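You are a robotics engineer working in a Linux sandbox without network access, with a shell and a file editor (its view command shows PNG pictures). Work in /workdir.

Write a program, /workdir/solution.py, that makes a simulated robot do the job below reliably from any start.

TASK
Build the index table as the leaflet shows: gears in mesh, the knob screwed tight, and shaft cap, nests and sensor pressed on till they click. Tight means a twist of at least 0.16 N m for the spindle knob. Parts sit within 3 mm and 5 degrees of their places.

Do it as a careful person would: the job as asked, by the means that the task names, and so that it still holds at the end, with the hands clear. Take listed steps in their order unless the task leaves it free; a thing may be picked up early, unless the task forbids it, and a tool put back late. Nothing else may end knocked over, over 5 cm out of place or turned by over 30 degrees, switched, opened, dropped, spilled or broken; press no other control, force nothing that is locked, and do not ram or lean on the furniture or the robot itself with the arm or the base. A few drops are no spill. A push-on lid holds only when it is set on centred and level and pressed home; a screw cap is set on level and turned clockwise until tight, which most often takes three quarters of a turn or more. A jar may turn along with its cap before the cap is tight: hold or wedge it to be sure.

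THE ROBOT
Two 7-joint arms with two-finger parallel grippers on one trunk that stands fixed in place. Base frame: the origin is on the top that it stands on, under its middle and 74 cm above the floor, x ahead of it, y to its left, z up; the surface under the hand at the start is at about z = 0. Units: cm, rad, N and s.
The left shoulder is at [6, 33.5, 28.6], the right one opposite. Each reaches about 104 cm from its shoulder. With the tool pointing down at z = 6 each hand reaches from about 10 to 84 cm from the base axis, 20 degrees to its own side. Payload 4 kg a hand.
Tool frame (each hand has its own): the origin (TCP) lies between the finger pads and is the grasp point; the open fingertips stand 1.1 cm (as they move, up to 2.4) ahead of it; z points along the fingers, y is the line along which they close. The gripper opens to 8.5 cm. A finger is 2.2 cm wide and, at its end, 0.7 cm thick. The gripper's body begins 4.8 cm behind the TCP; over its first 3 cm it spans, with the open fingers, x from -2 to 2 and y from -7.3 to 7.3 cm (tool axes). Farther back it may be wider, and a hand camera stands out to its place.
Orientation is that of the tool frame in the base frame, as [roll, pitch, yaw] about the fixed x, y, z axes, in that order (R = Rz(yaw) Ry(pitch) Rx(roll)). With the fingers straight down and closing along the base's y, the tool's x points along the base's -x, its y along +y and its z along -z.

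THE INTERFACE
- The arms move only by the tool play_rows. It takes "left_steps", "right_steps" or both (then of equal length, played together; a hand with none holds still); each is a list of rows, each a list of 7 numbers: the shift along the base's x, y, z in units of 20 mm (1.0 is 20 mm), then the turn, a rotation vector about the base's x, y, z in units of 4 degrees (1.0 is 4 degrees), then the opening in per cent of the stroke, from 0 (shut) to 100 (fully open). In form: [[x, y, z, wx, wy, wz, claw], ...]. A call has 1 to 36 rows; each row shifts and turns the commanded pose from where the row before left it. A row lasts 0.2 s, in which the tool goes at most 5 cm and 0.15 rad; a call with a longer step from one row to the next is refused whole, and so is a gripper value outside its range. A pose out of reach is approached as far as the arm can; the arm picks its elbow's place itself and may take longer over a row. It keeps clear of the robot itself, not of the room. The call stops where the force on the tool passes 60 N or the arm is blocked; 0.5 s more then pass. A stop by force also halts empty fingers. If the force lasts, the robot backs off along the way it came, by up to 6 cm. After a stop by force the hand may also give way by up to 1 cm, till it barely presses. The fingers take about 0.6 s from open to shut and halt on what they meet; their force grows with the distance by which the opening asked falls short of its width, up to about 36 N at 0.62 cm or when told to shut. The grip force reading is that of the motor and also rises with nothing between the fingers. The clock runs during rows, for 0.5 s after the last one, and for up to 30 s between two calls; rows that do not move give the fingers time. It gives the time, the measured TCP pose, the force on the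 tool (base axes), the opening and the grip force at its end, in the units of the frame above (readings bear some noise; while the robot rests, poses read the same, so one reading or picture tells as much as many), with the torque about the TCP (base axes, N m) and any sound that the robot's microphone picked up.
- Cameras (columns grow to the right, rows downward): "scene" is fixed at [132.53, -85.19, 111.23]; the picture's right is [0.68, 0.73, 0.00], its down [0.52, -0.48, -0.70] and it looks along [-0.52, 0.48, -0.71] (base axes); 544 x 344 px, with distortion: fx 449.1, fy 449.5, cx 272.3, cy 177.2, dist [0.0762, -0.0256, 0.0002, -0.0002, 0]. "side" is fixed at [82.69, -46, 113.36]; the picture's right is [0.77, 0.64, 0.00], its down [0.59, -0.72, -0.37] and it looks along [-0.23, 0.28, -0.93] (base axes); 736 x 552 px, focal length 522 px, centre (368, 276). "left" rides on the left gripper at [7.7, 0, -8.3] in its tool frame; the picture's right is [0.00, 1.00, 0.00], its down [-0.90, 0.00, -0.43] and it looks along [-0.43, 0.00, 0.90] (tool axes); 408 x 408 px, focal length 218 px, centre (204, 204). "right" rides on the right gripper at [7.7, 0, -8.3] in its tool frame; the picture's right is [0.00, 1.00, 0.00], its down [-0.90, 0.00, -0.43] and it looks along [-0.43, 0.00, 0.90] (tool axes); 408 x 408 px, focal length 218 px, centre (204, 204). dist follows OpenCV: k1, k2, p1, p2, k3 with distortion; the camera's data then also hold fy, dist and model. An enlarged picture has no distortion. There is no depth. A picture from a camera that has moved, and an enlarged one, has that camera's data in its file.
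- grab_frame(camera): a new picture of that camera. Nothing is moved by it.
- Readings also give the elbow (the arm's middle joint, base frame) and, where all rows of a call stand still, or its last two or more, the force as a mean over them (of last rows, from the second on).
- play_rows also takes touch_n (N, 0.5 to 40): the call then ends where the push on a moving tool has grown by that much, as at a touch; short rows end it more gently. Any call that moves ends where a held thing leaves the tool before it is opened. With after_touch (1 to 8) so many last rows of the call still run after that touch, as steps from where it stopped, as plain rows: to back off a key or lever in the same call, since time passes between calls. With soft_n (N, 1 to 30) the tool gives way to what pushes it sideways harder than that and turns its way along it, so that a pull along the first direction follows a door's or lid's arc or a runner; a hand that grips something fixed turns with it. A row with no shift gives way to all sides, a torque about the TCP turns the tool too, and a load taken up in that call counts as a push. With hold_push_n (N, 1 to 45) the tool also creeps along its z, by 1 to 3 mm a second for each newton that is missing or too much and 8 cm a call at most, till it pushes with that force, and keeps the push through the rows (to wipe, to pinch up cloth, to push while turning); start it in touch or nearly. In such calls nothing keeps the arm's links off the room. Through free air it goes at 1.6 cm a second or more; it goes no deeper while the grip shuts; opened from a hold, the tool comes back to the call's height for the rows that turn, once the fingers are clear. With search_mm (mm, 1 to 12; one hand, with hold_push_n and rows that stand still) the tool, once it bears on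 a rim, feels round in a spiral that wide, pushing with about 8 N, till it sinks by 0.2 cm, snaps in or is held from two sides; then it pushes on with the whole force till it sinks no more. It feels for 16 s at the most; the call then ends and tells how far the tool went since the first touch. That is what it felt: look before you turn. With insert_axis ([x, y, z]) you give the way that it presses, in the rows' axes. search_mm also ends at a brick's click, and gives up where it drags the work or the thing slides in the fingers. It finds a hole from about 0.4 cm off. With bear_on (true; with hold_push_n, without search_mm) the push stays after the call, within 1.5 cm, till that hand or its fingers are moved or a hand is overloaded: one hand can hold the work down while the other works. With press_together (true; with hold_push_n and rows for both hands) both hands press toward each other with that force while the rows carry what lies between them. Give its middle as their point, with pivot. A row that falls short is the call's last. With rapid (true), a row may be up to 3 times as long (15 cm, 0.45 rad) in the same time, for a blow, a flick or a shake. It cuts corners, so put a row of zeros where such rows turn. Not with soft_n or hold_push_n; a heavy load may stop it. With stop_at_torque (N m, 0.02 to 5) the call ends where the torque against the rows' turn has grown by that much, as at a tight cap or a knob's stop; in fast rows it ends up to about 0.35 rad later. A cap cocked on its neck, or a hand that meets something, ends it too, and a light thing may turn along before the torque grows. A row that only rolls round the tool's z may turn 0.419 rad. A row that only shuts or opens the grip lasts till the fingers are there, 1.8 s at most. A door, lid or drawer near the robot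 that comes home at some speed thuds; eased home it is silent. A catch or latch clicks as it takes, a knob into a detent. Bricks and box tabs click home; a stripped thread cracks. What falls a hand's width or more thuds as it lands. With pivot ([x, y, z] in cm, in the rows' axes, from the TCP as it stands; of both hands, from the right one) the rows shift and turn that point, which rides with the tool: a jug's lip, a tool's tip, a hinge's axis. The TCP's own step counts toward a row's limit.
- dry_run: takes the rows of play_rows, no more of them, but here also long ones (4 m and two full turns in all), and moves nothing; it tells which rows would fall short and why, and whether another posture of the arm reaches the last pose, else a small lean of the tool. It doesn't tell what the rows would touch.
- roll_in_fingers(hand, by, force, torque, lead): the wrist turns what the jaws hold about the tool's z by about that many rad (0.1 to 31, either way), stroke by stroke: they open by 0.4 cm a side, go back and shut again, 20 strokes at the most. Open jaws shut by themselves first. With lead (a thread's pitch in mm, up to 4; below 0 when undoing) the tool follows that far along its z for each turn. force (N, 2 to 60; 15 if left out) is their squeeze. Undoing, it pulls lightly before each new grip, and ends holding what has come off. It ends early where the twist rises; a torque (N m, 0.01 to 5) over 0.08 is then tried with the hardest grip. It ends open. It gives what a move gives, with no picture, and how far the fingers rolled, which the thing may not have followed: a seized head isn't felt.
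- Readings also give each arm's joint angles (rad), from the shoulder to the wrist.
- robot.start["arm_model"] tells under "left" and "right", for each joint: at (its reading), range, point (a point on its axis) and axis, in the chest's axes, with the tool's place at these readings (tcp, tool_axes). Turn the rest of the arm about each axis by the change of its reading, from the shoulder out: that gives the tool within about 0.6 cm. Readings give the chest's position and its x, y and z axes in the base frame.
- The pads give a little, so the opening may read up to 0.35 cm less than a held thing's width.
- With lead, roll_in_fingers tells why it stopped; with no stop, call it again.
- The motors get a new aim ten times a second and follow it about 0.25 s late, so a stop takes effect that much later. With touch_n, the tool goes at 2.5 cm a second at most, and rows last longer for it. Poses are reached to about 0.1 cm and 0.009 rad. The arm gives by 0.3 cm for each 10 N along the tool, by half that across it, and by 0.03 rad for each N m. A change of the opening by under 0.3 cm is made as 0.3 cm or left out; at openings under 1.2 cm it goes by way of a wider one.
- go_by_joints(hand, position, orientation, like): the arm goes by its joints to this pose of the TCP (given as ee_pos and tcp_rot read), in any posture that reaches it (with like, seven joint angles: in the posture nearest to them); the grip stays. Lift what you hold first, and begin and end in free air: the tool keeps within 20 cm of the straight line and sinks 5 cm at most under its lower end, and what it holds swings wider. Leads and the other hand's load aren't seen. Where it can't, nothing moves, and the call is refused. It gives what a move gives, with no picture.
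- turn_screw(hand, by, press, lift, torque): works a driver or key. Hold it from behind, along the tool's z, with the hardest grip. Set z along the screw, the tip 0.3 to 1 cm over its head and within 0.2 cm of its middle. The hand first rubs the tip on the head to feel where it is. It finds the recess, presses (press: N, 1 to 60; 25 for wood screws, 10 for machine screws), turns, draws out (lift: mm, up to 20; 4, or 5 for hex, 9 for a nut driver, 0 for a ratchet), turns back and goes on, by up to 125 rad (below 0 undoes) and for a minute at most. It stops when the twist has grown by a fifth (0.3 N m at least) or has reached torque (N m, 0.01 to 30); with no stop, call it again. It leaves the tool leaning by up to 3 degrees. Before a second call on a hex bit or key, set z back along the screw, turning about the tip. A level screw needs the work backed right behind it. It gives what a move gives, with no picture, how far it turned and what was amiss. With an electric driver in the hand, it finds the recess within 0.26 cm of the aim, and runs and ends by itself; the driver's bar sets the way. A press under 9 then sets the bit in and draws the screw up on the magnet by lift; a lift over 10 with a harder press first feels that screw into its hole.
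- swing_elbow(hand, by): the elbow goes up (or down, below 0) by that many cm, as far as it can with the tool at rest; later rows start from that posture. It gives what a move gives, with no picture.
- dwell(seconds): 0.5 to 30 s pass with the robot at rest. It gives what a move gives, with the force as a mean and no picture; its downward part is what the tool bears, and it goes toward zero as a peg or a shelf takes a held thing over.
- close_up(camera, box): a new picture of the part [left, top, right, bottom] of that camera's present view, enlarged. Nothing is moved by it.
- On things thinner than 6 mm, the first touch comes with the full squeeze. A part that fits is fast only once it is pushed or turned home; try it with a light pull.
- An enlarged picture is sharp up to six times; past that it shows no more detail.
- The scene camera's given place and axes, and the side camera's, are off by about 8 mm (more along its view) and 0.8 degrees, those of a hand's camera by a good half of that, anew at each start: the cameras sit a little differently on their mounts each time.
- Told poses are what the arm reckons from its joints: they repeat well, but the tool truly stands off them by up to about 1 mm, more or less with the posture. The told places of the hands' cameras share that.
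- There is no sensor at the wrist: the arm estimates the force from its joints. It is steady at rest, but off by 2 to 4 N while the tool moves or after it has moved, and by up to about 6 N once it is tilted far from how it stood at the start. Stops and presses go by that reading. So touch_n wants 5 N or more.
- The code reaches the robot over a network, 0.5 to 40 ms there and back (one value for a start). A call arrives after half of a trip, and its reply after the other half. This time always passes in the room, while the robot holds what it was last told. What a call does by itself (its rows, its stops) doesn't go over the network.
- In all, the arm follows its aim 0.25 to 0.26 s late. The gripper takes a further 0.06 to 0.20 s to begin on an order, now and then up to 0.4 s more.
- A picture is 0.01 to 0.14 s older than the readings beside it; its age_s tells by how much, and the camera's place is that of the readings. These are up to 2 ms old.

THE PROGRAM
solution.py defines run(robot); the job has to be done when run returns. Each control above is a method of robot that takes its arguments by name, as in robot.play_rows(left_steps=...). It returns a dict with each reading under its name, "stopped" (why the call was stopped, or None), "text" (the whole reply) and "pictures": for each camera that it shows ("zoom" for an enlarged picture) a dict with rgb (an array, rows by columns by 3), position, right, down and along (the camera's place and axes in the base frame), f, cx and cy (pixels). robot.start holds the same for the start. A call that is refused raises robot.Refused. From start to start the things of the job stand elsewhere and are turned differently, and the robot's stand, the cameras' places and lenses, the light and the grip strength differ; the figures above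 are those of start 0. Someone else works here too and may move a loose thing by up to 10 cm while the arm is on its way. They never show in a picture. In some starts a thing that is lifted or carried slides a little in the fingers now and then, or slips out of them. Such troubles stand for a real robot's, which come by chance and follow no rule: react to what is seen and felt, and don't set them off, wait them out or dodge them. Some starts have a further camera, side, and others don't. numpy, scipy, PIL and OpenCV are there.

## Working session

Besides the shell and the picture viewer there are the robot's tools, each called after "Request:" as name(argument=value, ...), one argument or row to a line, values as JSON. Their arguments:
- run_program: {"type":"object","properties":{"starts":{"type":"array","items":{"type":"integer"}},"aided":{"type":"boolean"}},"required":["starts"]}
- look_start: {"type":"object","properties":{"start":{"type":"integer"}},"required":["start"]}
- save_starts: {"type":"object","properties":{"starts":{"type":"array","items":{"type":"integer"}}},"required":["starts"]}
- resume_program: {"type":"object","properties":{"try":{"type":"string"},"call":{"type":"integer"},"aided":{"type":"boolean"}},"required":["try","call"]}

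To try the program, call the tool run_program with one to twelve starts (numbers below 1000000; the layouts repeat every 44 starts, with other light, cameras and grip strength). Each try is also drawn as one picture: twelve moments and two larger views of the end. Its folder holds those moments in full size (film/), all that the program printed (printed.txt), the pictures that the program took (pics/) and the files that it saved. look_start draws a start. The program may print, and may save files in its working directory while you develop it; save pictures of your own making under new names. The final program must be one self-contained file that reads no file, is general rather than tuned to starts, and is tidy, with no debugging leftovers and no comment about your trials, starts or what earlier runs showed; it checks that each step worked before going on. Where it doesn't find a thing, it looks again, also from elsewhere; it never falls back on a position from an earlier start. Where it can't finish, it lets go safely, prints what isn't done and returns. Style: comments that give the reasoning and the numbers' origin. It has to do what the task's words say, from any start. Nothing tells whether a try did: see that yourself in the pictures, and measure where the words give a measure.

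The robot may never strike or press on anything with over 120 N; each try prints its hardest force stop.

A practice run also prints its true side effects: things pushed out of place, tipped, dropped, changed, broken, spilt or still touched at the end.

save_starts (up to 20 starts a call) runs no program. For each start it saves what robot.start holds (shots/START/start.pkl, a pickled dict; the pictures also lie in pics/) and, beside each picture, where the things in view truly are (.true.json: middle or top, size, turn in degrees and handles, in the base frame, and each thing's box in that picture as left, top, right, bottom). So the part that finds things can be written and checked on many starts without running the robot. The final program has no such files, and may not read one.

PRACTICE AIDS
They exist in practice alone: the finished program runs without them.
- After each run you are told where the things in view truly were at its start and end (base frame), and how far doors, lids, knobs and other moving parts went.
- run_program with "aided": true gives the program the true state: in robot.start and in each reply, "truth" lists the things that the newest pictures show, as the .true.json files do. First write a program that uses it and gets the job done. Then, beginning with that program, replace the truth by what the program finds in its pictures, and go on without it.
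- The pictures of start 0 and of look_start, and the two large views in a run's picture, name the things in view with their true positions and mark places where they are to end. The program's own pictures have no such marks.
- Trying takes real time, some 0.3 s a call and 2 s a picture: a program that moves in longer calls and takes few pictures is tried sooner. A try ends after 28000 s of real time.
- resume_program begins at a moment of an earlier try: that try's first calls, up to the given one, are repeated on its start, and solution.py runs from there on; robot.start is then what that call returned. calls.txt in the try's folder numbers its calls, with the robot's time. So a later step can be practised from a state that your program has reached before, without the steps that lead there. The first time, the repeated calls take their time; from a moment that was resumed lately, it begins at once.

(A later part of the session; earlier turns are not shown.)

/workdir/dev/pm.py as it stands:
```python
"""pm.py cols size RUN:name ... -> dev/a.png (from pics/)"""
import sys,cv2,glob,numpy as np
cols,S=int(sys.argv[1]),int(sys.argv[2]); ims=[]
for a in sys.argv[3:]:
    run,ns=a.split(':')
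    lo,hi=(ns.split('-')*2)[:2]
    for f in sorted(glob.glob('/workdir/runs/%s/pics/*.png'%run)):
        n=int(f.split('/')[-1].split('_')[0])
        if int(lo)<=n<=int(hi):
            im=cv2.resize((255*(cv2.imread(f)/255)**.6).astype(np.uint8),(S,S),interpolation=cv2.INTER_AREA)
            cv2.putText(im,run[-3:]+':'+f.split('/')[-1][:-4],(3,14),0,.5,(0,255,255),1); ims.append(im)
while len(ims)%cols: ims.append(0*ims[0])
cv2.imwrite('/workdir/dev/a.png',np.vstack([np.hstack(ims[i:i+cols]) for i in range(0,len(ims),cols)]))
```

View /workdir/dev/a.png

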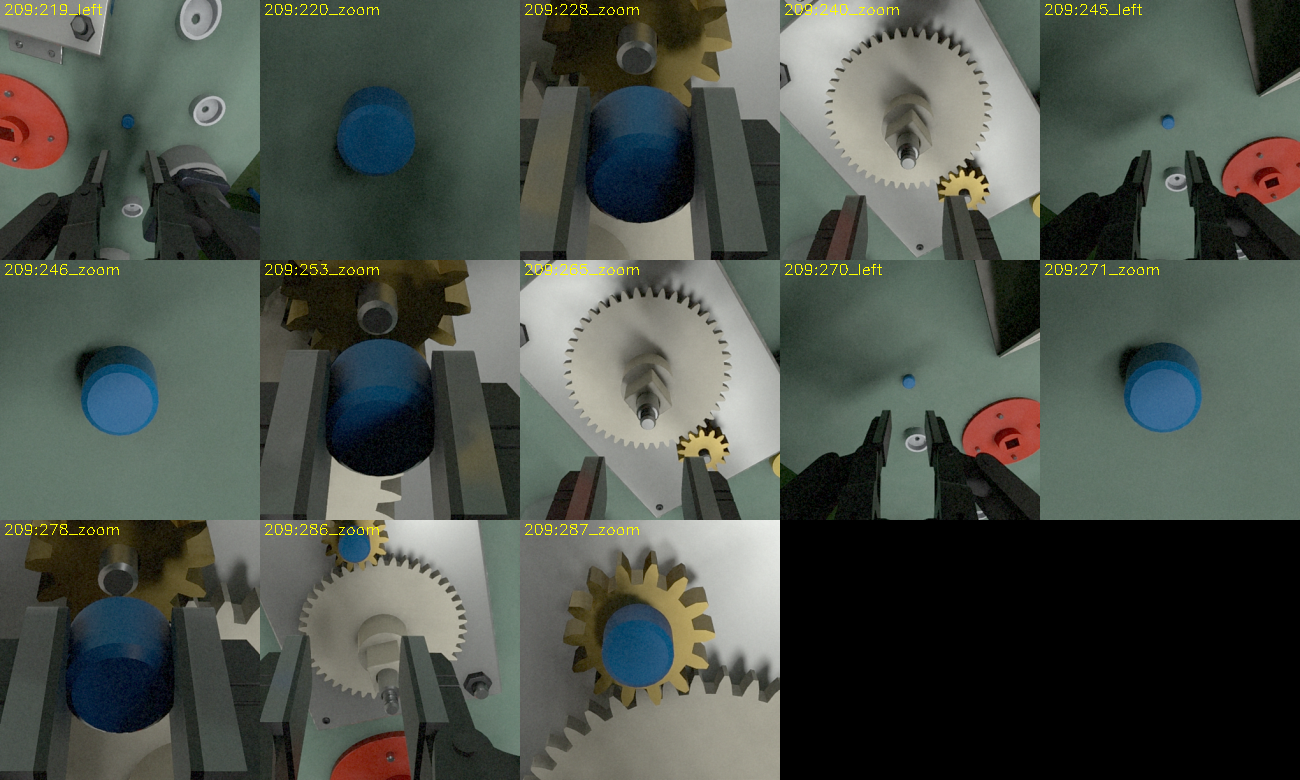

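```bash
cd /workdir; ls runs/028_start201/pics | grep -v json | tr '\n' ' ' | head -c 2500; echo; cat src/20_vision.py
```

```text
000_left.png 000_right.png 000_scene.png 000_side.png 004_zoom.png 005_zoom.png 008_zoom.png 009_zoom.png 012_zoom.png 013_zoom.png 015_zoom.png 016_zoom.png 023_zoom.png 024_zoom.png 027_zoom.png 028_zoom.png 031_zoom.png 032_zoom.png 034_zoom.png 035_zoom.png 036_left.png 037_zoom.png 038_zoom.png 039_zoom.png 040_zoom.png 041_zoom.png 042_zoom.png 044_zoom.png 045_zoom.png 046_zoom.png 048_left.png 049_zoom.png 050_zoom.png 053_left.png 054_zoom.png 055_zoom.png 063_right.png 064_zoom.png 072_zoom.png 078_zoom.png 087_left.png 088_zoom.png 106_right.png 107_zoom.png 115_zoom.png 121_zoom.png 122_zoom.png 130_left.png 131_zoom.png 132_zoom.png 139_zoom.png 145_zoom.png 146_zoom.png 149_left.png 150_zoom.png 151_zoom.png 158_zoom.png 168_zoom.png 172_left.png 173_zoom.png 179_zoom.png 187_zoom.png 188_zoom.png 196_right.png 197_zoom.png 205_zoom.png 210_zoom.png 211_zoom.png 215_right.png 216_zoom.png 233_left.png 234_zoom.png 240_zoom.png 250_zoom.png 254_left.png 255_zoom.png 261_zoom.png 266_zoom.png 267_zoom.png 271_left.png 272_zoom.png 284_left.png 285_zoom.png 292_zoom.png 303_zoom.png 304_zoom.png 309_right.png 310_zoom.png 315_zoom.png 317_zoom.png 326_zoom.png 327_zoom.png 332_right.png 333_zoom.png 334_zoom.png 340_zoom.png 342_zoom.png 351_zoom.png 352_zoom.png 357_left.png 358_zoom.png 372_right.png 373_zoom.png 379_zoom.png 381_zoom.png 389_zoom.png 390_zoom.png 397_left.png 398_zoom.png 410_left.png 411_zoom.png 417_zoom.png 419_zoom.png 428_zoom.png 429_zoom.png 432_left.png 433_zoom.png 434_zoom.png 447_left.png 448_zoom.png 461_right.png 462_zoom.png 470_zoom.png 478_zoom.png 479_zoom.png 480_zoom.png 
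# ---------------------------------------------------------------- pictures

FIXED = 1e-4    # the spread of a parameter that is known
DARK = 14       # under this grey level the grain drowns most edges


class View:
    """A picture with its camera. mount corrects the camera's told place: a shift and a rotation
    vector in the camera's own axes. balls and solids are what may stand in the line of sight."""

    def __init__(self, picture, mount=np.zeros(6), balls=np.zeros((0, 4)), solids=(), bench_tint=None):
        self.rgb, self.balls, self.solids = np.asarray(picture["rgb"]), balls, list(solids)
        u, _, vt = np.linalg.svd(np.array([picture["right"], picture["down"], picture["along"]]).T)
        self.told = Pose(np.array(picture["position"], float), u @ vt)
        self.focal = np.array([picture["f"], picture.get("fy", picture["f"])])
        self.centre = np.array([picture["cx"], picture["cy"]]) - 0.5     # pixel centres are whole numbers
        self.radial = picture.get("dist", (0.0, 0.0))[:2]
        self.size = np.array(self.rgb.shape[1::-1])
        self.smooth = cv2.GaussianBlur(self.rgb.astype(np.float32), (0, 0), 0.9)
        self.mount(mount)
        # The offset of 6 grey levels keeps the grain of dark pixels from passing for colour.
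        logs = np.log(cv2.GaussianBlur(self.smooth, (0, 0), 0.6) + 6)
        tint = logs[..., ::2] - logs[..., 1:2]
        if bench_tint is None:
            # The bench top is the picture's main pale green: (-0.25, -0.16), give or take 0.15 of cast.
            lit = tint[logs[..., 1] > np.log(40)][::5]
            trials = grid(span(0.3, 0.02), span(0.3, 0.02)) + (-0.25, -0.16)
            counts = np.array([(norm(lit[::9] - trial) < 0.04).sum() for trial in trials])
            bench_tint = trials[np.argmax((counts + 1) * np.exp(-(norm(trials - trials.mean(0)) / 0.2) ** 2))]
        self.bench_tint, self.tint = bench_tint, tint - bench_tint

    def balance(self, bench_pixels):
        offset = np.median(self.tint[bench_pixels], 0)
        self.bench_tint, self.tint = self.bench_tint + offset, self.tint - offset

    def mount(self, mount):
        self.pose = self.told * Pose(mount[:3], Rotation.from_rotvec(mount[3:]).as_matrix())

    def _bulge(self, plane):
        r2 = np.minimum((plane ** 2).sum(-1, keepdims=True), 1.5)
        return 1 + self.radial[0] * r2 + self.radial[1] * r2 ** 2

    def pixel(self, points):
        local = (points - self.pose.at) @ self.pose.axes
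        plane = local[..., :2] / np.maximum(local[..., 2:], 1e-3)
        return (plane * self._bulge(plane) if any(self.radial) else plane) * self.focal + self.centre

    def ray(self, pixels):
        plane = bent = (pixels - self.centre) / self.focal
        for _ in range(4 * any(self.radial)):
            plane = bent / self._bulge(plane)
        rays = np.concatenate([plane, np.ones_like(plane[..., :1])], -1) @ self.pose.axes.T
        return rays / norm(rays)[..., None]

    def ground(self, pixels, z):
        rays = self.ray(pixels)
        return self.pose.at + rays * (z - self.pose.at[2]) / np.minimum(rays[..., 2:], -1e-3)

    def scale(self, point):
        """Pixels to the cm at a point."""
        return self.focal[0] / max((point - self.pose.at) @ self.pose.axes[:, 2], 1.0)

    def inside(self, pixels, border=0):
        return ((pixels >= border) & (pixels <= self.size - 1 - border)).all(-1)

    def sees(self, points):
        return self.inside(self.pixel(points), 3) & in_sight(self.pose.at, points, self.balls, self.solids)

    def coloured(self, colour):
        low, high = COLOURS[colour]
        return ((self.tint > low) & (self.tint < high)).all(-1)

    def sample(self, image, points):
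        """The image's values at the points' pixels, 0 outside the picture."""
        pixels = np.clip(self.pixel(points), -1, self.size).round().astype(int) + 1
        return np.pad(image, 1)[pixels[..., 1], pixels[..., 0]]

    def open_pixels(self, z, balls=None, solids=None):
        """The pixels whose sight reaches down to the height z; worked out on a coarser raster."""
        columns, rows = (np.linspace(1, n - 2, n // 3) for n in self.size)
        points = self.ground(grid(rows, columns)[:, ::-1], z)
        free = in_sight(self.pose.at, points, self.balls if balls is None else balls, solids or self.solids)
        free = free.reshape(len(rows), -1)
        return cv2.resize(free.astype(np.uint8), tuple(map(int, self.size))) > 0

    def place(self, wire, pose):
        """A wire at a pose. One with flanks is given as a function of the eye's place."""
        return placed_wire(wire(pose.inverse()(self.pose.at)) if callable(wire) else wire, pose)

    def shown(self, wire):
        """Which samples of a placed wire face this camera, unhidden. Those at a grazing angle are
        left out: they crowd on one line, and would fit any straight edge."""
        rays = self.pose.at - wire[:, 0]
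        return ((wire[:, 2] * rays).sum(1) > 0.1 * norm(rays)) & self.sees(wire[:, 0])

    def across(self, wire):
        """The samples' pixels, and the picture's unit vectors along and across their edges."""
        pixels = self.pixel(wire[:, 0])
        along = self.pixel(wire[:, 0] + 0.01 * wire[:, 1]) - pixels
        along /= norm(along)[:, None] + 1e-9
        return pixels, along, along[:, ::-1] * (1, -1)

    def edges(self, wire, reach):
        """For each sample the nearby edge across it, within reach pixels: its pixel, its normal
        and whether there is one. Colour edges count as much as those of brightness."""
        pixels, along, normal = self.across(wire)
        steps = span(reach + 1, 0.5)
        profile = 0
        for side in (-1.5, 0, 1.5):
            spots = (pixels + side * along)[:, None] + steps[:, None] * normal[:, None]
            spots = np.clip(spots, -9, 9999).astype(np.float32)
            profile = profile + cv2.remap(self.smooth, spots[..., 0], spots[..., 1], cv2.INTER_CUBIC) / 3
        slope = norm(profile[:, 2:] - profile[:, :-2])
        middle, steps = slope[:, 1:-1], steps[2:-2]
        peaks = (middle >= slope[:, 2:]) & (middle > slope[:, :-2]) & (middle > 2.5)    # above the grain
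        worth = peaks * np.sqrt(middle) * np.exp(-0.7 * (steps / reach) ** 2)
        best, each = worth.argmax(1), np.arange(len(wire))
        before, peak, after = (slope[each, best + k] for k in range(3))
        offset = steps[best] + 0.25 * (before - after) / np.minimum(before - 2 * peak + after, -1e-6)
        found = (worth.max(1) > 0) & self.inside(pixels, reach + 2)
        return pixels + np.where(found, offset, 0)[:, None] * normal, normal, found

    def support(self, wire, pose):
        """The share of a wire's visible samples that lie on an edge: grain alone gives about 0.2,
        a true fit over 0.7. Where both sides of a sample are black, a missing edge tells little."""
        wire = self.place(wire, pose)
        wire = wire[self.shown(wire)]
        if len(wire) < 8:
            return 0.0
        pixels, normal, found = self.edges(wire, 4)
        hits = found & (norm(pixels - self.pixel(wire[:, 0])) < 1.0)
        sides = (self.pixel(wire[:, 0]) + np.multiply.outer((-4, 4), normal)).astype(np.float32)
        lit = cv2.remap(self.smooth, sides[..., 0], sides[..., 1], cv2.INTER_LINEAR).max((0, 2)) > DARK
        return hits.sum() / np.where(hits | lit, 1, 0.3).sum()

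    def search(self, wire, guesses, half, step, axes=np.eye(3)[:2]):
        """The best pose on rasters round the guesses, shifted along two axes."""
        return self.scan(wire, guesses, grid(*(span(each, step) for each in np.broadcast_to(half, 2))) @ axes, step)

    def scan(self, wire, guesses, shifts, step):
        """Of the guesses with any of the shifts, which lie a step apart, the pose whose samples
        meet the most contrast across their edges and not along them."""
        sigma = max(0.6 * step * self.scale(guesses[0].at), 0.6)
        blurred = cv2.GaussianBlur(self.smooth, (0, 0), sigma)
        gx, gy = (cv2.Sobel(blurred, -1, *order) * np.hypot(sigma, 1) / 8 for order in ((1, 0), (0, 1)))
        # Doubled angles make an edge's two polarities alike; 3 grey levels is a faint edge.
        power = (gx ** 2 + gy ** 2).sum(-1)
        weight = 1 / (power + 3 * np.sqrt(power) + 1)
        cos2, sin2 = (gx ** 2 - gy ** 2).sum(-1) * weight, (2 * gx * gy).sum(-1) * weight
        field_ = np.pad(cos2 + 1j * sin2, 1)
        best = (-np.inf, guesses[0])
        for guess in guesses:
            placed = self.place(wire, guess)
            placed = placed[self.shown(placed)]
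            if len(placed) < 8:
                continue
            normal = self.across(placed)[2] @ (1, -1j)
            pixels = np.clip(self.pixel(placed[:, 0] + shifts[:, None]), -1, self.size).round().astype(int) + 1
            score = (field_[pixels[..., 1], pixels[..., 0]] * normal ** 2).real.mean(1)
            if score.max() > best[0]:
                best = (score.max(), guess.moved(shifts[score.argmax()]))
        return best[1]

    def refine(self, wire, pose, spread, frame=np.eye(3)):
        """A pose fitted to the edges. spread is how far it may be off: a shift, then a turn, in
        the frame's axes. A robust loss drops samples that caught a shadow or a glint."""
        spread, values = np.array(spread, float), np.zeros(6)

        def moved(trial):
            return pose.moved(frame @ trial[:3], frame @ trial[3:])

        for reach in (5, 3, 2):
            placed = self.place(wire, moved(values))
            pixels, normal, found = self.edges(placed, reach)
            use = found & self.shown(placed)
            points = moved(values).inverse()(placed[use, 0])

            def misfit(trial):
                errors = ((self.pixel(moved(trial)(points)) - pixels[use]) * normal[use]).sum(1) * 4 / reach
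                return np.r_[np.sign(errors) * np.sqrt(np.log1p(errors ** 2)), trial / spread]

            values = least_squares(misfit, values, x_scale=spread, max_nfev=12).x
        return moved(values)


def in_sight(eye, points, balls, solids):
    """Whether the lines from the eye to the points miss all balls (x, y, z, radius) and solids."""
    rays = points - eye
    length = norm(rays)
    rays = (rays / length[:, None]).astype(np.float32)
    centres = (balls[:, :3] - eye).astype(np.float32)
    outside = (centres ** 2).sum(1) - balls[:, 3] ** 2
    ahead = rays @ centres[outside > 0].T
    free = ~((ahead > np.sqrt(outside[outside > 0])) & (ahead < length[:, None] + balls[outside > 0, 3])).any(1)
    for solid in solids:
        rate = rays @ solid[:, :3].T
        meets = (solid[:, 3] - solid[:, :3] @ eye) / np.where(np.abs(rate) < 1e-9, 1e-9, rate)
        enters, leaves = np.where(rate < 0, meets, 0).max(1), np.where(rate >= 0, meets, np.inf).min(1)
        free &= ~((enters < leaves) & (enters < length - 0.3))
    return free


def match_upright(view, kind, guess, half):
    """An upright part's pose on the level of the guess and within half of it."""
    pose, turns = guess, (0.0,)
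    if kind is SMALL_GEAR:
        turns = np.arange(6) * kind.period / 6
    if kind is LARGE_GEAR:      # its teeth first, then the tooth that the square points at
        pitch = 2 * np.pi / LARGE_TEETH
        pose = view.search(RIMS[kind], [pose], half, 0.25)
        pose = view.search(kind.wire, pose.spun(np.arange(6) * pitch / 6), min(half, 0.7), 0.1)
        pose = view.search(square(1.0, 5.1), pose.spun(np.arange(LARGE_TEETH // 4) * pitch), 0.2, 0.1)
        half, turns = 0.2, span(pitch / 6, pitch / 6)
    if kind is DISC:            # its rim first, then the turn of the pegs and the square
        pose = view.search(RIMS[kind], [pose], half, 0.2)
        half, turns = 0.3, np.arange(60) * kind.period / 60
    pose = view.search(kind.wire, pose.spun(turns), half, 0.1)
    return view.refine(kind.wire, pose, (0.3, 0.3, FIXED, FIXED, FIXED, 0.1 if kind.period else FIXED))


def match_fallen(view, kind, guess, half):
    """A small fallen part's pose on the level of the guess and within half of it. Unless the guess
    lies flat, its heading may be off by 0.5 and its tilt by 0.1."""
    part = Part(kind, guess)
    level, free = part.spot[2], not part.flat
    for half, step, turn, roll in ((half, 0.15, 0.5, kind.period / 3), (0.2, 0.05, 0.1, kind.period / 9)):
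        turns = product(part.yaw + span(turn * free, turn / 4), [part.tilt], part.roll + np.unique((-roll, 0, roll)))
        poses = [kind.resting(part.spot, *angles).pose for angles in turns]
        part = Part(kind, view.search(kind.all_round, poses, half, step))
    for tip in (0.03, 0.0):     # a change of tilt takes it off its level, so it is put back and fitted again
        spread = np.maximum((0.1, 0.1, 0, 0.05 * free, tip * free, 0.05), FIXED)
        part = Part(kind, view.refine(kind.all_round, part.pose, spread, spin(UP, part.yaw)))
        part = kind.resting(np.r_[part.spot[:2], level], part.yaw, part.tilt, part.roll)
    return part.pose


def match_leaning(view, kind, guess, half):
    """The pose of a wide part that leans or lies on something, within half of the guess as the
    camera sees it. Its rims tell its tilt and, by their size, its distance; then its turn is found."""
    pose = Pose(guess.at)
    sight = (pose.at - view.pose.at) / norm(pose.at - view.pose.at)
    for half, step, tip in ((half, 0.35, 0.45), (0.45, 0.15, 0.12), (0.2, 0.1, 0.04)):
        poses = [pose.moved(0 * UP, turn) for turn in grid(span(tip, tip / 3), span(tip, tip / 3), [0.0])]
        shifts = grid(span(half, step), span(half, step), span(8 * step, 4 * step))
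        pose = view.scan(RIMS[kind], poses, shifts @ np.vstack([view.pose.axes.T[:2], sight]), step)
    return view.refine(kind.wire, match_upright(view, kind, pose, 0.25), (0.3, 0.3, 0.5, 0.05, 0.05, 0.05))


def likeness(view, part):
    """How well a part fits the picture: 0 if its colour is wrong."""
    coloured = view.sample(view.coloured(part.kind.colour), part.face()).mean() > 0.4
    return coloured * view.support(part.wire, part.pose)


def match_part(view, guess, half):
    """A part like the guess as the picture shows it, and how well it fits."""
    match = match_upright if not guess.tilt else match_leaning if guess.kind.wide else match_fallen
    part = Part(guess.kind, match(view, guess.kind, guess.pose, half))
    return part, likeness(view, part)


def edge_count(view, part):
    """Of all that shows of a part, the samples that lie on an edge less those that don't."""
    wire = part.kind.all_round
    return view.shown(view.place(wire, part.pose)).sum() * (2 * view.support(wire, part.pose) - 1)


def convincing(view, part):
    """Seen edge on, a grey part is a mere oblong, and corners of the robot, the leaflet or the machine
    fit that with a count of up to 50. So it has to do better, or have bench or shadow all round it."""
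    if part.flat or part.kind.colour != "grey" or edge_count(view, part) > 60:
        return True
    halo = Pose(part.middle, view.pose.axes)(ring(part.kind.reach + 0.3, 0)[:, 0])
    bare = view.coloured("bench") | (view.smooth.max(-1) < DARK)
    return (view.sample(bare, halo) & view.sees(halo)).mean() > 0.7


def match_best(view, guesses, half):
    """Of several ways for a part to lie, the one that explains the most edges, and how well it fits.
    The first guess and those with the top up start 10 ahead, as some parts have both ends alike."""
    matches = [match_part(view, guess, half) for guess in guesses]
    counts = [edge_count(view, part) + 10 * (k == 0) + 10 * (part.tilt < 1) if fit else -np.inf
              for k, (part, fit) in enumerate(matches)]
    return matches[np.argmax(counts)]


def match_again(view, part):
    """A known part in a nearer picture; None if it isn't there. A glint may wash out its colour.
    One that has fallen over may have settled at another tilt, or have been seen the wrong way round."""
    if not part.tilt:
        pose = match_upright(view, part.kind, part.pose, 0.8)
        return Part(part.kind, pose) if view.support(part.wire, pose) > SURE - 0.05 else None
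    guesses = [part]
    if not part.kind.wide:
        guesses += [part.kind.resting(part.spot, part.yaw, part.tilt + over) for over in (0.2, -0.2) if not part.flat]
        guesses += [guess.flipped() for guess in guesses]
    seen, fit = match_best(view, guesses, 0.8)
    return seen if fit > SURE - 0.15 else None


def match_seated(view, guess):
    """A part on its post, where it may be caught up to 2.2 too high, and how well it fits."""
    kind = guess.kind
    poses = guess.pose.spun(span(min(kind.period / 2, 0.23), 0.1 / kind.radius))
    pose = view.scan(kind.wire, poses, grid(span(0.1, 0.1), span(0.1, 0.1), np.arange(-0.3, 2.3, 0.1)), 0.07)
    pose = view.refine(kind.wire, pose, (0.05, 0.05, 0.2, FIXED, FIXED, 0.05 if kind.period else FIXED))
    return Part(kind, pose), likeness(view, Part(kind, pose))


def match_table(view, plate, filled):
    """The table's turn from the plate's axes, and how well that fits. The large gear tells it or,
    once the disc hides that, the pegs and the nests on them."""
    if DISC_SEAT in filled:
        nests = [placed_wire(NEST.wire, seat.home) for seat in filled if seat.kind is NEST]
        wire = np.vstack([placed_wire(PEG_TOPS, DISC_SEAT.home), *nests])
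        pose = view.search(wire, plate.spun(span(np.pi, 0.015)), 0.1, 0.1)
        pose = view.refine(wire, pose, (0.05, 0.05, 0.1, FIXED, FIXED, 0.05))
    else:
        wire, pose = LARGE_GEAR.wire, match_upright(view, LARGE_GEAR, plate * GEAR_SEAT.home, 0.1)
    return wrap(pose.yaw - plate.yaw), view.support(wire, pose)


def match_held(view, tool, held):
    """A held part's pose in the tool's frame, and how well it fits. Between the pads it can slide
    by about 1, tip, and roll a little. A slide along the line of sight only changes its size in
    the picture, so several distances are tried; the nearer a fit is to the known hold, the likelier."""
    kind, expected, sideways = held.kind, tool * held.pose, tool.axes[:, 1]
    sight = tool(held.middle) - view.pose.at
    plane = np.array([sight, np.cross(sight, sideways)]) / norm(sight)

    def search(pose, half, step, tip):
        tipped = [pose.moved(0 * UP, angle * sideways) for angle in span(tip, min(2 * step / kind.reach, tip / 2))]
        rolls = span(0.3 / kind.reach * bool(kind.period), step / kind.reach)
        return view.search(kind.wire, [each for guess in tipped for each in guess.spun(rolls)], half, step, plane)

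    coarse = max(0.025 * kind.reach, 0.07)
    starts = [search(expected.moved(farther * plane[0]), (0, 1.2), coarse, 0.35) for farther in span(1.2, 0.4)]
    spread = (0.2, 0.05, 0.1, 0.005, 0.05, 0.1 if kind.period else FIXED)
    fits = [view.refine(kind.wire, search(start, (0.15, 0.15), 0.4 * coarse, 0.04), spread, tool.axes)
            for start in [expected] + starts]
    pose = max(fits, key=lambda pose: view.support(kind.wire, pose) - 0.15 * np.tanh(3 * norm(pose.at - expected.at)))
    return tool.inverse() * pose, view.support(kind.wire, pose)


def match_plate(view, guess):
    """The plate's pose in a hand camera's picture. The camera may be 1 nearer or farther than
    told, and a wire of the wrong size catches on the chamfers, so several distances are tried."""
    rough, fits = view.search(PLATE_WIRE, guess.spun(span(0.09, 0.015)), 3.5, 0.35), []
    for farther in span(1.0, 0.5):
        pose = view.search(PLATE_WIRE, rough.moved(farther * view.pose.axes[:, 2]).spun(span(0.03, 0.006)), 0.8, 0.1)
        fits.append(view.refine(PLATE_WIRE, pose, (0.5, 0.5, 0.5, 0.02, 0.02, 0.03)))
    return max(fits, key=partial(view.support, PLATE_WIRE))


def find_plate(views):
    """The plate's pose, to about 2 cm, from wide pictures: a grey rectangle with bench top round
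    it, bolted at a known place on a bench of known outline, which also tells front from back."""
    cells = span(160, 1.0)
    bench_evidence = plate_evidence = 0
    for view in views:
        floor = np.c_[grid(cells, cells), np.zeros(len(cells) ** 2)]
        bench, clear = view.coloured("bench").astype(np.float32), view.open_pixels(0)
        bench_evidence = bench_evidence + view.sample(clear * (bench - view.coloured("room")), floor)
        plate_evidence = plate_evidence + view.sample(clear * (view.coloured("grey") - bench), floor + PLATE_TOP * UP)
    maps = [np.clip(e, -1.5, 1.5).reshape(len(cells), -1).astype(np.float32)
            for e in (bench_evidence, plate_evidence)]
    offsets = grid(span(90, 1.0), span(90, 1.0))
    best = (-np.inf, None)
    for yaw in np.radians(np.arange(0, 360, 2.0)):
        local, score = offsets @ spin(UP, yaw)[:2, :2], 0
        for evidence, low, high, band in ((maps[0], BENCH_LOW, BENCH_HIGH, 6), (maps[1], *PLATE_CORNERS[::2], 4)):
            depth = np.minimum(local - low, high - local).min(1)
            pattern = (np.sign(depth) * (np.abs(depth) < band)).reshape(181, 181).astype(np.float32)
            score = score + cv2.matchTemplate(evidence, pattern / np.abs(pattern).sum(), cv2.TM_CCORR)
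        if score.max() > best[0]:
            x, y = np.unravel_index(score.argmax(), score.shape)
            best = (score.max(), Pose.flat(cells[x + 90], cells[y + 90], 0, yaw))
    return best[1], best[0]


def find_leaflet(views, plate):
    """The leaflet's pose, on the half of the bench behind the plate: a board without any green,
    with the green of the bench or the wall all round its edge."""
    centre = LEAFLET_CORNERS.mean(0)
    edge = LEAFLET_WIRE[::3, 0]
    outward = np.cross(LEAFLET_WIRE[::3, 1], LEAFLET_FRONT)
    points = np.vstack([edge - 1.2 * outward, (edge + centre) / 2, edge + 1.2 * outward])
    signs = np.repeat([1, 0.5, -1], len(edge))
    paper = [view.open_pixels(0) * np.where(view.coloured("bench") | view.coloured("room"), -1, 1) for view in views]
    shifts = np.c_[grid(span(45, 1.0), np.arange(15, 42, 1.0)), np.zeros(91 * 27)]
    best = (-np.inf, None)
    for yaw in span(0.6, 0.04):
        spots = plate(points @ spin(UP, yaw).T + shifts[:, None])
        score = sum(view.sample(image, spots) @ signs for view, image in zip(views, paper)) / np.abs(signs).sum()
        if score.max() > best[0]:
            best = (score.max(), plate * Pose.flat(*shifts[score.argmax()], yaw))
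    return best[1], best[0]
```

```bash
cd /workdir; sed -n 95,330p src/10_head.py
```

```text
        return [self * Pose.flat(0, 0, 0, angle) for angle in angles]

    @property
    def yaw(self):
        return np.arctan2(-self.axes[0, 1], self.axes[1, 1])

    @property
    def tilt(self):
        return np.arccos(np.clip(self.axes[2, 2], -1, 1))


def fingers_down(heading, lean=0.0):
    """Tool axes with the hand camera looking toward the heading. A lean above 0 swings the
    fingertips that way and the camera down; the fingers always close along a level line."""
    return spin(UP, heading) @ spin((0, 1, 0), -np.asarray(lean)) @ np.diag([-1.0, 1.0, -1.0])


def box(low, high):
    """A convex solid as rows of (outward normal, offset)."""
    return np.c_[np.vstack([np.eye(3), -np.eye(3)]), np.r_[high, -np.array(low, float)]]


def placed_solid(solid, pose):
    normals = solid[:, :3] @ pose.axes.T
    return np.c_[normals, solid[:, 3] + normals @ pose.at]


# ---------------------------------------------------------------- what the things look like
# A wire is a set of samples on a thing's sharp edges: for each its point, its tangent and the
# direction from which it can be seen. All sizes were measured in calibrated close-ups.

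def ring(radius, z, centre=(0, 0), outward=0.0, upward=1.0):
    angle = np.linspace(0, 2 * np.pi, int(np.clip(24 * radius, 16, 72)), endpoint=False)
    out = np.c_[np.cos(angle), np.sin(angle), 0 * angle]
    return np.stack([radius * out + [*centre, z], np.cross(UP, out), outward * out + upward * UP], 1)


def line(start, end, count, facing=UP):
    start, along = np.array(start, float), np.subtract(end, start)
    points = start + along * ((np.arange(count) + 1) / (count + 1))[:, None]
    return np.stack(np.broadcast_arrays(points, along / norm(along), np.array(facing, float)), 1)


def outline(corners, z, count):
    return np.vstack([line((*a, z), (*b, z), count) for a, b in zip(corners, np.roll(corners, -1, 0))])


def square(half, z):
    return outline(half * np.array([(1, 1), (-1, 1), (-1, -1), (1, -1)]), z, 8)


def flanks(radius, low, high, eye):
    """The outline of a cylinder round the z axis as seen from the eye."""
    middle, half = np.arctan2(eye[1], eye[0]), np.arccos(min(radius / norm(eye[:2]), 1))
    feet = [spin(UP, middle + side * half)[:, 0] * radius for side in (1, -1)]
    return np.vstack([line(foot + low * UP, foot + high * UP, 10, eye * (1, 1, 0)) for foot in feet])


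def placed_wire(wire, pose):
    moved = wire @ pose.axes.T
    moved[:, 0] += pose.at
    return moved


def tooth(flank, z, samples, facing=UP):
    """Both flanks of a tooth on the x axis; flank lists (radius, half width) from the root to the tip."""
    return np.vstack([line((r0, side * w0, z), (r1, side * w1, z), samples, facing)
                      for side in (1, -1) for (r0, w0), (r1, w1) in zip(flank, flank[1:])])


def repeated(count, *wires, first=0.0):
    """So many copies of the wires round the z axis."""
    return np.vstack([wire @ spin(UP, first + 2 * np.pi * k / count).T for k in range(count) for wire in wires])


LARGE_TEETH, SMALL_TEETH = 44, 14
PEGS = np.array([(5.3, 0.0), (0.0, 5.3), (-5.3, 0.0), (0.0, -5.3)])
SHAFT = (7.3, 0.0)      # in the plate's frame: origin under the spindle, x toward the short shaft
STUD = (-7.5, -6.0)
PLATE_TOP, SPINDLE_TOP, SHAFT_TOP, STUD_TOP = 3.0, 11.6, 6.05, 4.52
PLATE_CORNERS = np.array([(-9.25, -7.73), (12.23, -7.73), (12.23, 7.73), (-9.25, 7.73)])
BENCH_LOW, BENCH_HIGH = np.array([-61.5, -33.5]), np.array([68.5, 46.5])
PLATE_MARKS = np.vstack([
    *(ring(0.34, 3.04, screw) for screw in [(-8.3, 6.8), (11.3, 6.8), (11.3, -6.8)]),
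    ring(1.18, 3.76, SHAFT, -1, 0), ring(1.18, PLATE_TOP, SHAFT, 1, 0),
    ring(0.3, SHAFT_TOP, SHAFT), ring(0.5, STUD_TOP, STUD), ring(0.3, SPINDLE_TOP)])
PLATE_WIRE = np.vstack([outline(PLATE_CORNERS, PLATE_TOP, 20), PLATE_MARKS])
SPINDLE_WIRE = np.vstack([ring(0.3, SPINDLE_TOP), ring(0.595, 10.39, outward=1, upward=0.2)])
PLATE_SOLIDS = [box((-9.5, -8, -1), (12.5, 8, PLATE_TOP)), box((-11.7, -3.3, -1), (14.7, 3.3, 0.6)),
                box((5.4, 7, -1), (9.2, 14, 3.6))]      # body, feet, motor
PLATE_POSTS = [(0, 0, 0.6, SPINDLE_TOP), (*SHAFT, 0.4, SHAFT_TOP), (*SHAFT, 1.2, 3.8),
               (*STUD, 0.6, STUD_TOP), (*STUD, 1.2, 3.5)]       # x, y, radius, top
WALLS = [np.array([[1, 0, 0, BENCH_LOW[0] - 2]]), np.array([[0, -1, 0, -BENCH_HIGH[1] - 2]])]

# The leaflet is a board 42 wide that leans back by 19.3 over a height of 26.5.
LEAFLET_CORNERS = np.array([(-21, -9.65, 0), (21, -9.65, 0), (21, 9.0, 26.5), (-21, 9.0, 26.5)])
LEAFLET_FRONT = np.array([0, -26.5, 18.65]) / np.hypot(26.5, 18.65)
LEAFLET_SOLID = np.vstack([box((-21, -9.65, -1), (21, 9.65, 26.5)),
                           [*LEAFLET_FRONT, LEAFLET_FRONT @ LEAFLET_CORNERS[0]]])
LEAFLET_WIRE = np.vstack([line(a, b, 30, LEAFLET_FRONT)
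                          for a, b in zip(LEAFLET_CORNERS, np.roll(LEAFLET_CORNERS, -1, 0))])

# Colours as the (lowest, highest) log ratios red : green and blue : green, counted from the
# bench top's own; that takes out each camera's brightness and colour cast.
COLOURS = {"grey": ((0.14, -0.06), (0.40, 0.32)), "yellow": ((0.15, -2.5), (0.65, -0.13)),
           "red": ((0.55, -0.6), (3.0, 0.4)), "blue": ((-2.5, 0.36), (0.08, 1.3)),
           "teal": ((-2.5, 0.03), (-0.08, 0.30)), "bench": ((-0.1, -0.1), (0.1, 0.08)),
           "room": ((-0.9, -2.5), (0.12, -0.25))}


SURE = 0.6      # the share of a wire on edges from which a fit is believed
ON_SIDE, UPSIDE_DOWN = np.pi / 2, np.pi
# The ways a small part may lie, as (heading, tilt): on either end, or at any tilt, as it may lean on something.
WAYS = [(0.0, 0.0), (0.0, UPSIDE_DOWN), *product(np.arange(6) * np.pi / 3, ON_SIDE + span(1.4, 0.2))]


@dataclass(frozen=True, eq=False)
class Kind:
    name: str
    colour: str
    wire: np.ndarray
    body: tuple             # stacked cylinders as (radius, top), from the foot up
    width: float            # where the fingers take it
    floor: float            # the fingertips stay above this height
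    period: float = 0.0     # turn after which it looks the same; 0 for a round part
    count: int = 1
    hidden: tuple = ()      # the further edges that show once it has fallen over
    bright: float = 0.0     # up to this height its side mirrors the bench, and has no outline

    @property
    def radius(self):
        return self.body[0][0]

    @property
    def height(self):
        return self.body[-1][1]

    @property
    def wide(self):
        """A wide part doesn't fall over, but it may come to lean."""
        return self.radius > 3

    @property
    def reach(self):
        return np.hypot(self.radius, self.height / 2)

    def all_round(self, eye):
        """Its wire from any side."""
        sides = [] if self.wide else [flanks(self.width / 2, self.bright + 0.2, self.height - 0.2, eye)]
        return np.vstack([self.wire, *self.hidden, *sides])

    def lift(self, tilt):
        """The height of its middle over its lowest point."""
        return self.radius * abs(np.sin(tilt)) + self.height / 2 * abs(np.cos(tilt))

    def resting(self, spot, yaw=0.0, tilt=0.0, roll=0.0):
        """The part with its middle over a spot of what it rests on, its top tilted toward the yaw,
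        and rolled about its own axis."""
        axes = spin(UP, yaw) @ spin((0, 1, 0), tilt) @ spin(UP, roll)
        return Part(self, Pose(spot + self.lift(tilt) * UP - self.height / 2 * axes[:, 2], axes))


def peg_wire(eye):
    """A peg of the disc, in the frame of the nest that goes on it."""
    return np.vstack([ring(0.3, 0.73), flanks(0.39, 0.1, 0.6, eye)])


def underside(*radii):
    return np.vstack([ring(radius, 0.0, upward=-1) for radius in radii])


def hoop(radius, z):
    """An edge round a part's side."""
    return ring(radius, z, outward=1, upward=0)


BEARING = Kind("bearing", "grey", np.vstack([ring(r, 1.0) for r in (1.8, 1.44, 0.945, 0.72)]),
               ((1.8, 1.0),), 3.6, 0.0, hidden=(underside(1.8, 1.44, 0.945, 0.72), hoop(1.8, 0.0), hoop(1.8, 1.0)))
LARGE_GEAR = Kind("large gear", "grey", np.vstack([
    repeated(LARGE_TEETH, tooth([(5.2, 0.25), (5.5, 0.17), (5.75, 0.08)], 0.9, 1), first=np.pi / LARGE_TEETH),
    ring(1.7, 3.1, outward=0.6), square(1.0, 5.1), ring(0.65, 5.1)]),
    ((5.75, 0.9), (1.7, 3.1), (1.42, 5.1)), 3.4, 1.1, np.pi / 2)
SMALL_FLANK = [(1.45, 0.176), (1.75, 0.17), (2.01, 0.065)]
SMALL_GEAR = Kind("small gear", "yellow", np.vstack([
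    repeated(SMALL_TEETH, tooth(SMALL_FLANK, 1.4, 2)), ring(0.44, 1.4)]),
    ((2.0, 1.4),), 4.0, 0.0, 2 * np.pi / SMALL_TEETH, hidden=(underside(0.44), repeated(
        SMALL_TEETH, tooth(SMALL_FLANK, 0.0, 2, -UP), *(tooth(SMALL_FLANK[1:], z, 2, (1, 0, 0)) for z in (0.0, 1.4)),
        *(line((2.01, y, 0.0), (2.01, y, 1.4), 2, (1, 0, 0)) for y in (0.065, -0.065)))))
CAP = Kind("shaft cap", "blue", np.vstack([
    ring(0.75, 1.4), ring(0.9, 1.25, outward=1), ring(0.9, 0.0, outward=1, upward=-0.1)]),
    ((0.9, 1.4),), 1.8, 0.0, hidden=(underside(0.9, 0.515), hoop(0.9, 1.25)))
PEG_TOPS = np.vstack([ring(0.3, 1.53, peg) for peg in PEGS])
DISC = Kind("index disc", "red", np.vstack([ring(7.5, 0.78), ring(2.06, 2.3), square(1.046, 2.3), PEG_TOPS]),
    ((7.5, 0.8), (2.06, 2.3)), 4.1, 0.8, np.pi / 2)
COLLAR = Kind("collar", "yellow", np.vstack([ring(1.6, 1.05), ring(0.72, 1.05), ring(0.64, 0.97, outward=-1)]),
              ((1.6, 1.05),), 3.2, 0.0, hidden=(underside(1.6, 0.72), hoop(1.6, 0.0), hoop(1.6, 1.05)))
# The knob's foot is fluted. A ring fits that only roughly, so it counts half, and the bore twice.
KNOB = Kind("spindle knob", "grey", np.vstack([ring(1.4, 1.9), ring(1.59, 1.7, outward=1)]), ((1.6, 1.9),), 3.2, 0.0,
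            hidden=(underside(1.6)[::2], hoop(1.6, 0.0)[::2], hoop(1.6, 1.7), underside(0.51, 0.51)))
NEST = Kind("nest", "grey", np.vstack([ring(2.0, 1.8), ring(1.68, 1.8), ring(0.43, 0.72, outward=-1)]),
            ((2.0, 1.8),), 4.0, 0.25, count=4, hidden=(underside(2.0, 0.515), hoop(2.0, 0.0), hoop(2.0, 1.8)))
SENSOR = Kind("position sensor", "teal", np.vstack([
    ring(0.75, 4.6), ring(0.9, 4.45, outward=1), ring(0.9, 3.35, outward=1, upward=-0.1),
    ring(1.0, 1.0, outward=1, upward=0), ring(1.0, 0.0, outward=1, upward=-0.1)]),
    ((1.0, 4.6),), 1.8, 2.0, hidden=(underside(1.0, 0.71), hoop(0.9, 4.45)), bright=3.2)
# What of the wide parts looks the same at any turn; blurred, the teeth make a ring.
RIMS = {LARGE_GEAR: np.vstack([ring(5.4, 0.9), ring(1.7, 3.1, outward=0.6), ring(0.65, 5.1)]),
        DISC: np.vstack([ring(7.5, 0.78), ring(2.06, 2.3)])}
KINDS = [BEARING, LARGE_GEAR, SMALL_GEAR, CAP, DISC, COLLAR, KNOB, NEST, SENSOR]


@dataclass(eq=False)
class Part:
    kind: Kind
    pose: Pose

    @property
    def middle(self):
        return self.pose(self.kind.height / 2 * UP)

    @property
    def flat(self):
        """Whether it lies on one of its ends, with its rim off level by less than 0.2."""
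        return np.sin(self.pose.tilt) * max(self.kind.radius, 2) < 0.2

    @property
    def yaw(self):
        return self.pose.yaw if self.flat else np.arctan2(self.pose.axes[1, 2], self.pose.axes[0, 2])

    @property
    def tilt(self):
        return UPSIDE_DOWN * round(self.pose.tilt / UPSIDE_DOWN) if self.flat else self.pose.tilt

    @property
    def roll(self):
        return 0.0 if self.flat else np.arctan2(self.pose.axes[2, 1], -self.pose.axes[2, 0])
```

```bash
cd /workdir; python dev/pm.py 4 320 028_start201:158 028_start201:179 028_start201:240 028_start201:261 029_start209:228 029_start209:253 029_start209:278 028_start201:292; cat runs/029_start209/pics/228_zoom.json; cat dev/wrap.py | head -120
```

```text
{"position": [25.69, -37.82, 19.13], "right": [-0.9675, -0.2525, -0.0065], "down": [-0.2308, 0.8732, 0.4292], "along": [-0.1028, 0.4167, -0.9031], "f": 1109.0, "cx": 204.0, "cy": -20.4, "age_s": 0.032}

# ======== dev wrapper
import time, pickle, os, resource, sys
np.set_printoptions(precision=2, suppress=True, linewidth=200)
_n = [0]
_REPLAY = os.environ.get('REPLAY')
_log = sys.stdout if _REPLAY else open('dev.txt', 'w')
def log(*a): print(*a, file=_log, flush=True)
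class Rec:
    def __init__(s, robot):
        s.r = robot; s.start = robot.start; s.Refused = robot.Refused
        s.f = None if _REPLAY else open('log.pkl', 'wb'); s.dump('start', {}, robot.start)
    def dump(s, name, k, r):
        if not s.f: return
        if isinstance(r, dict):
            r = dict(r); r['pictures'] = {c: {**p, 'rgb': cv2.imencode('.png', np.asarray(p['rgb']))[1]} for c, p in (r.get('pictures') or {}).items()}
        pickle.dump((name, k, r), s.f); s.f.flush()
    def __getattr__(s, name):
        def f(**k):
            try: r = getattr(s.r, name)(**k)
            except s.Refused as e:
                s.dump(name, k, str(e)); log('   REFUSED', name, e); raise
            _n[0] += 1; s.dump(name, k, r)
            extra = [l for l in r['text'].split('\n') if not l.startswith(('time', 'left_', 'right_', 'chest', 'left joints', 'right joints', 'truth'))] if name not in ('close_up', 'grab_frame') else []
            if extra: log('   #%d t=%.1f %s' % (_n[0], r['time'], name), {a: b for a, b in k.items() if 'steps' not in a and a not in ('like', 'position', 'orientation')}, ' | '.join(extra)[:400])
            return r
        return f
_support = View.support
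_k = [0]
def _draw(self, wire, pose):
    out = _support(self, wire, pose)
    if os.environ.get('DRAW'):
        wire = self.place(wire, pose)
        im = cv2.resize((255 * (self.rgb[:, :, ::-1] / 255.) ** .7).astype(np.uint8), None, fx=1.0, fy=1.0)
        for u in self.pixel(wire[self.shown(wire), 0]):
            cv2.circle(im, (int(u[0] * 16), int(u[1] * 16)), 12, (255, 0, 255), -1, cv2.LINE_AA, 4)
        cv2.putText(im, '%.2f' % out, (3, 400), 0, 0.5, (0, 255, 255), 1)
        _k[0] += 1; cv2.imwrite('%s/f%03d_%03d.png' % (os.environ['DRAW'], _n[0], _k[0]), im)
    return out
View.support = _draw
_identify = identify
def identify(arm, view, colour, pixel, width):
    p = _identify(arm, view, colour, pixel, width)
    log('  blob #%d' % _n[0], colour, view.ground(pixel, 1.0)[:2], 'w %.1f' % width, '->', p and (p.kind.name, p.pose.at[:2], round(np.degrees(p.yaw)), round(np.degrees(p.tilt))))
    return p
_check = Job.check_hold
def _check_hold(self, arm):
    h = arm.held.pose
    try: _check(self, arm)
    finally: f = arm.held.pose; log('   hold #%d' % _n[0], arm.side, f.at - h.at, Rotation.from_matrix(f.axes @ h.axes.T).as_rotvec() * 57.3, 'gap', arm.gap)
Job.check_hold = _check_hold
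def report(t): log('  TROUBLE', t)
_run = run
def run(robot):
    t = time.time()
    try: _run(Rec(robot))
    except Exception:
        import traceback; log(traceback.format_exc()); raise
    finally: print('real %.0f cpu %.0f rss %d' % (time.time() - t, time.process_time(), resource.getrusage(0).ru_maxrss / 1024))
def _logged(name, show):
    inner = globals()[name]
    def f(*a, **k):
        r = inner(*a, **k); log('   %s #%d' % (name, _n[0]), *show(r, *a)); return r
    globals()[name] = f
_logged('match_table', lambda r, *a: ('%.1f' % np.degrees(wrap(r[0], np.pi / 2)), 'fit %.2f' % r[1]))
_logged('match_seated', lambda r, v, g: (r[0].pose.at - g.pose.at, 'fit %.2f' % r[1]))
_logged('search_top', lambda r, arm, m, rad: (m, [(p.spot, round(p.tilt, 1)) for p in arm.bench.loose_of(arm.bench.wanted)]))
_logged('find_plate', lambda r, *a: ('%.2f' % r[1],))
_logged('find_leaflet', lambda r, *a: ('%.2f' % r[1], r[0].at, round(np.degrees(r[0].yaw))))
_fit, _straighten, _peg = Job.fit, Job.straighten, Job.find_peg
def _f(self, seat): log('STEP', seat.kind.name, 't', self.link.now['time']); return _fit(self, seat)
def _s(self): log('STEP straighten t', self.link.now['time']); return _straighten(self)
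def _p(self, arm, place): r = _peg(self, arm, place); log('   peg', r - place.at); return r
Job.fit, Job.straighten, Job.find_peg = _f, _s, _p
```

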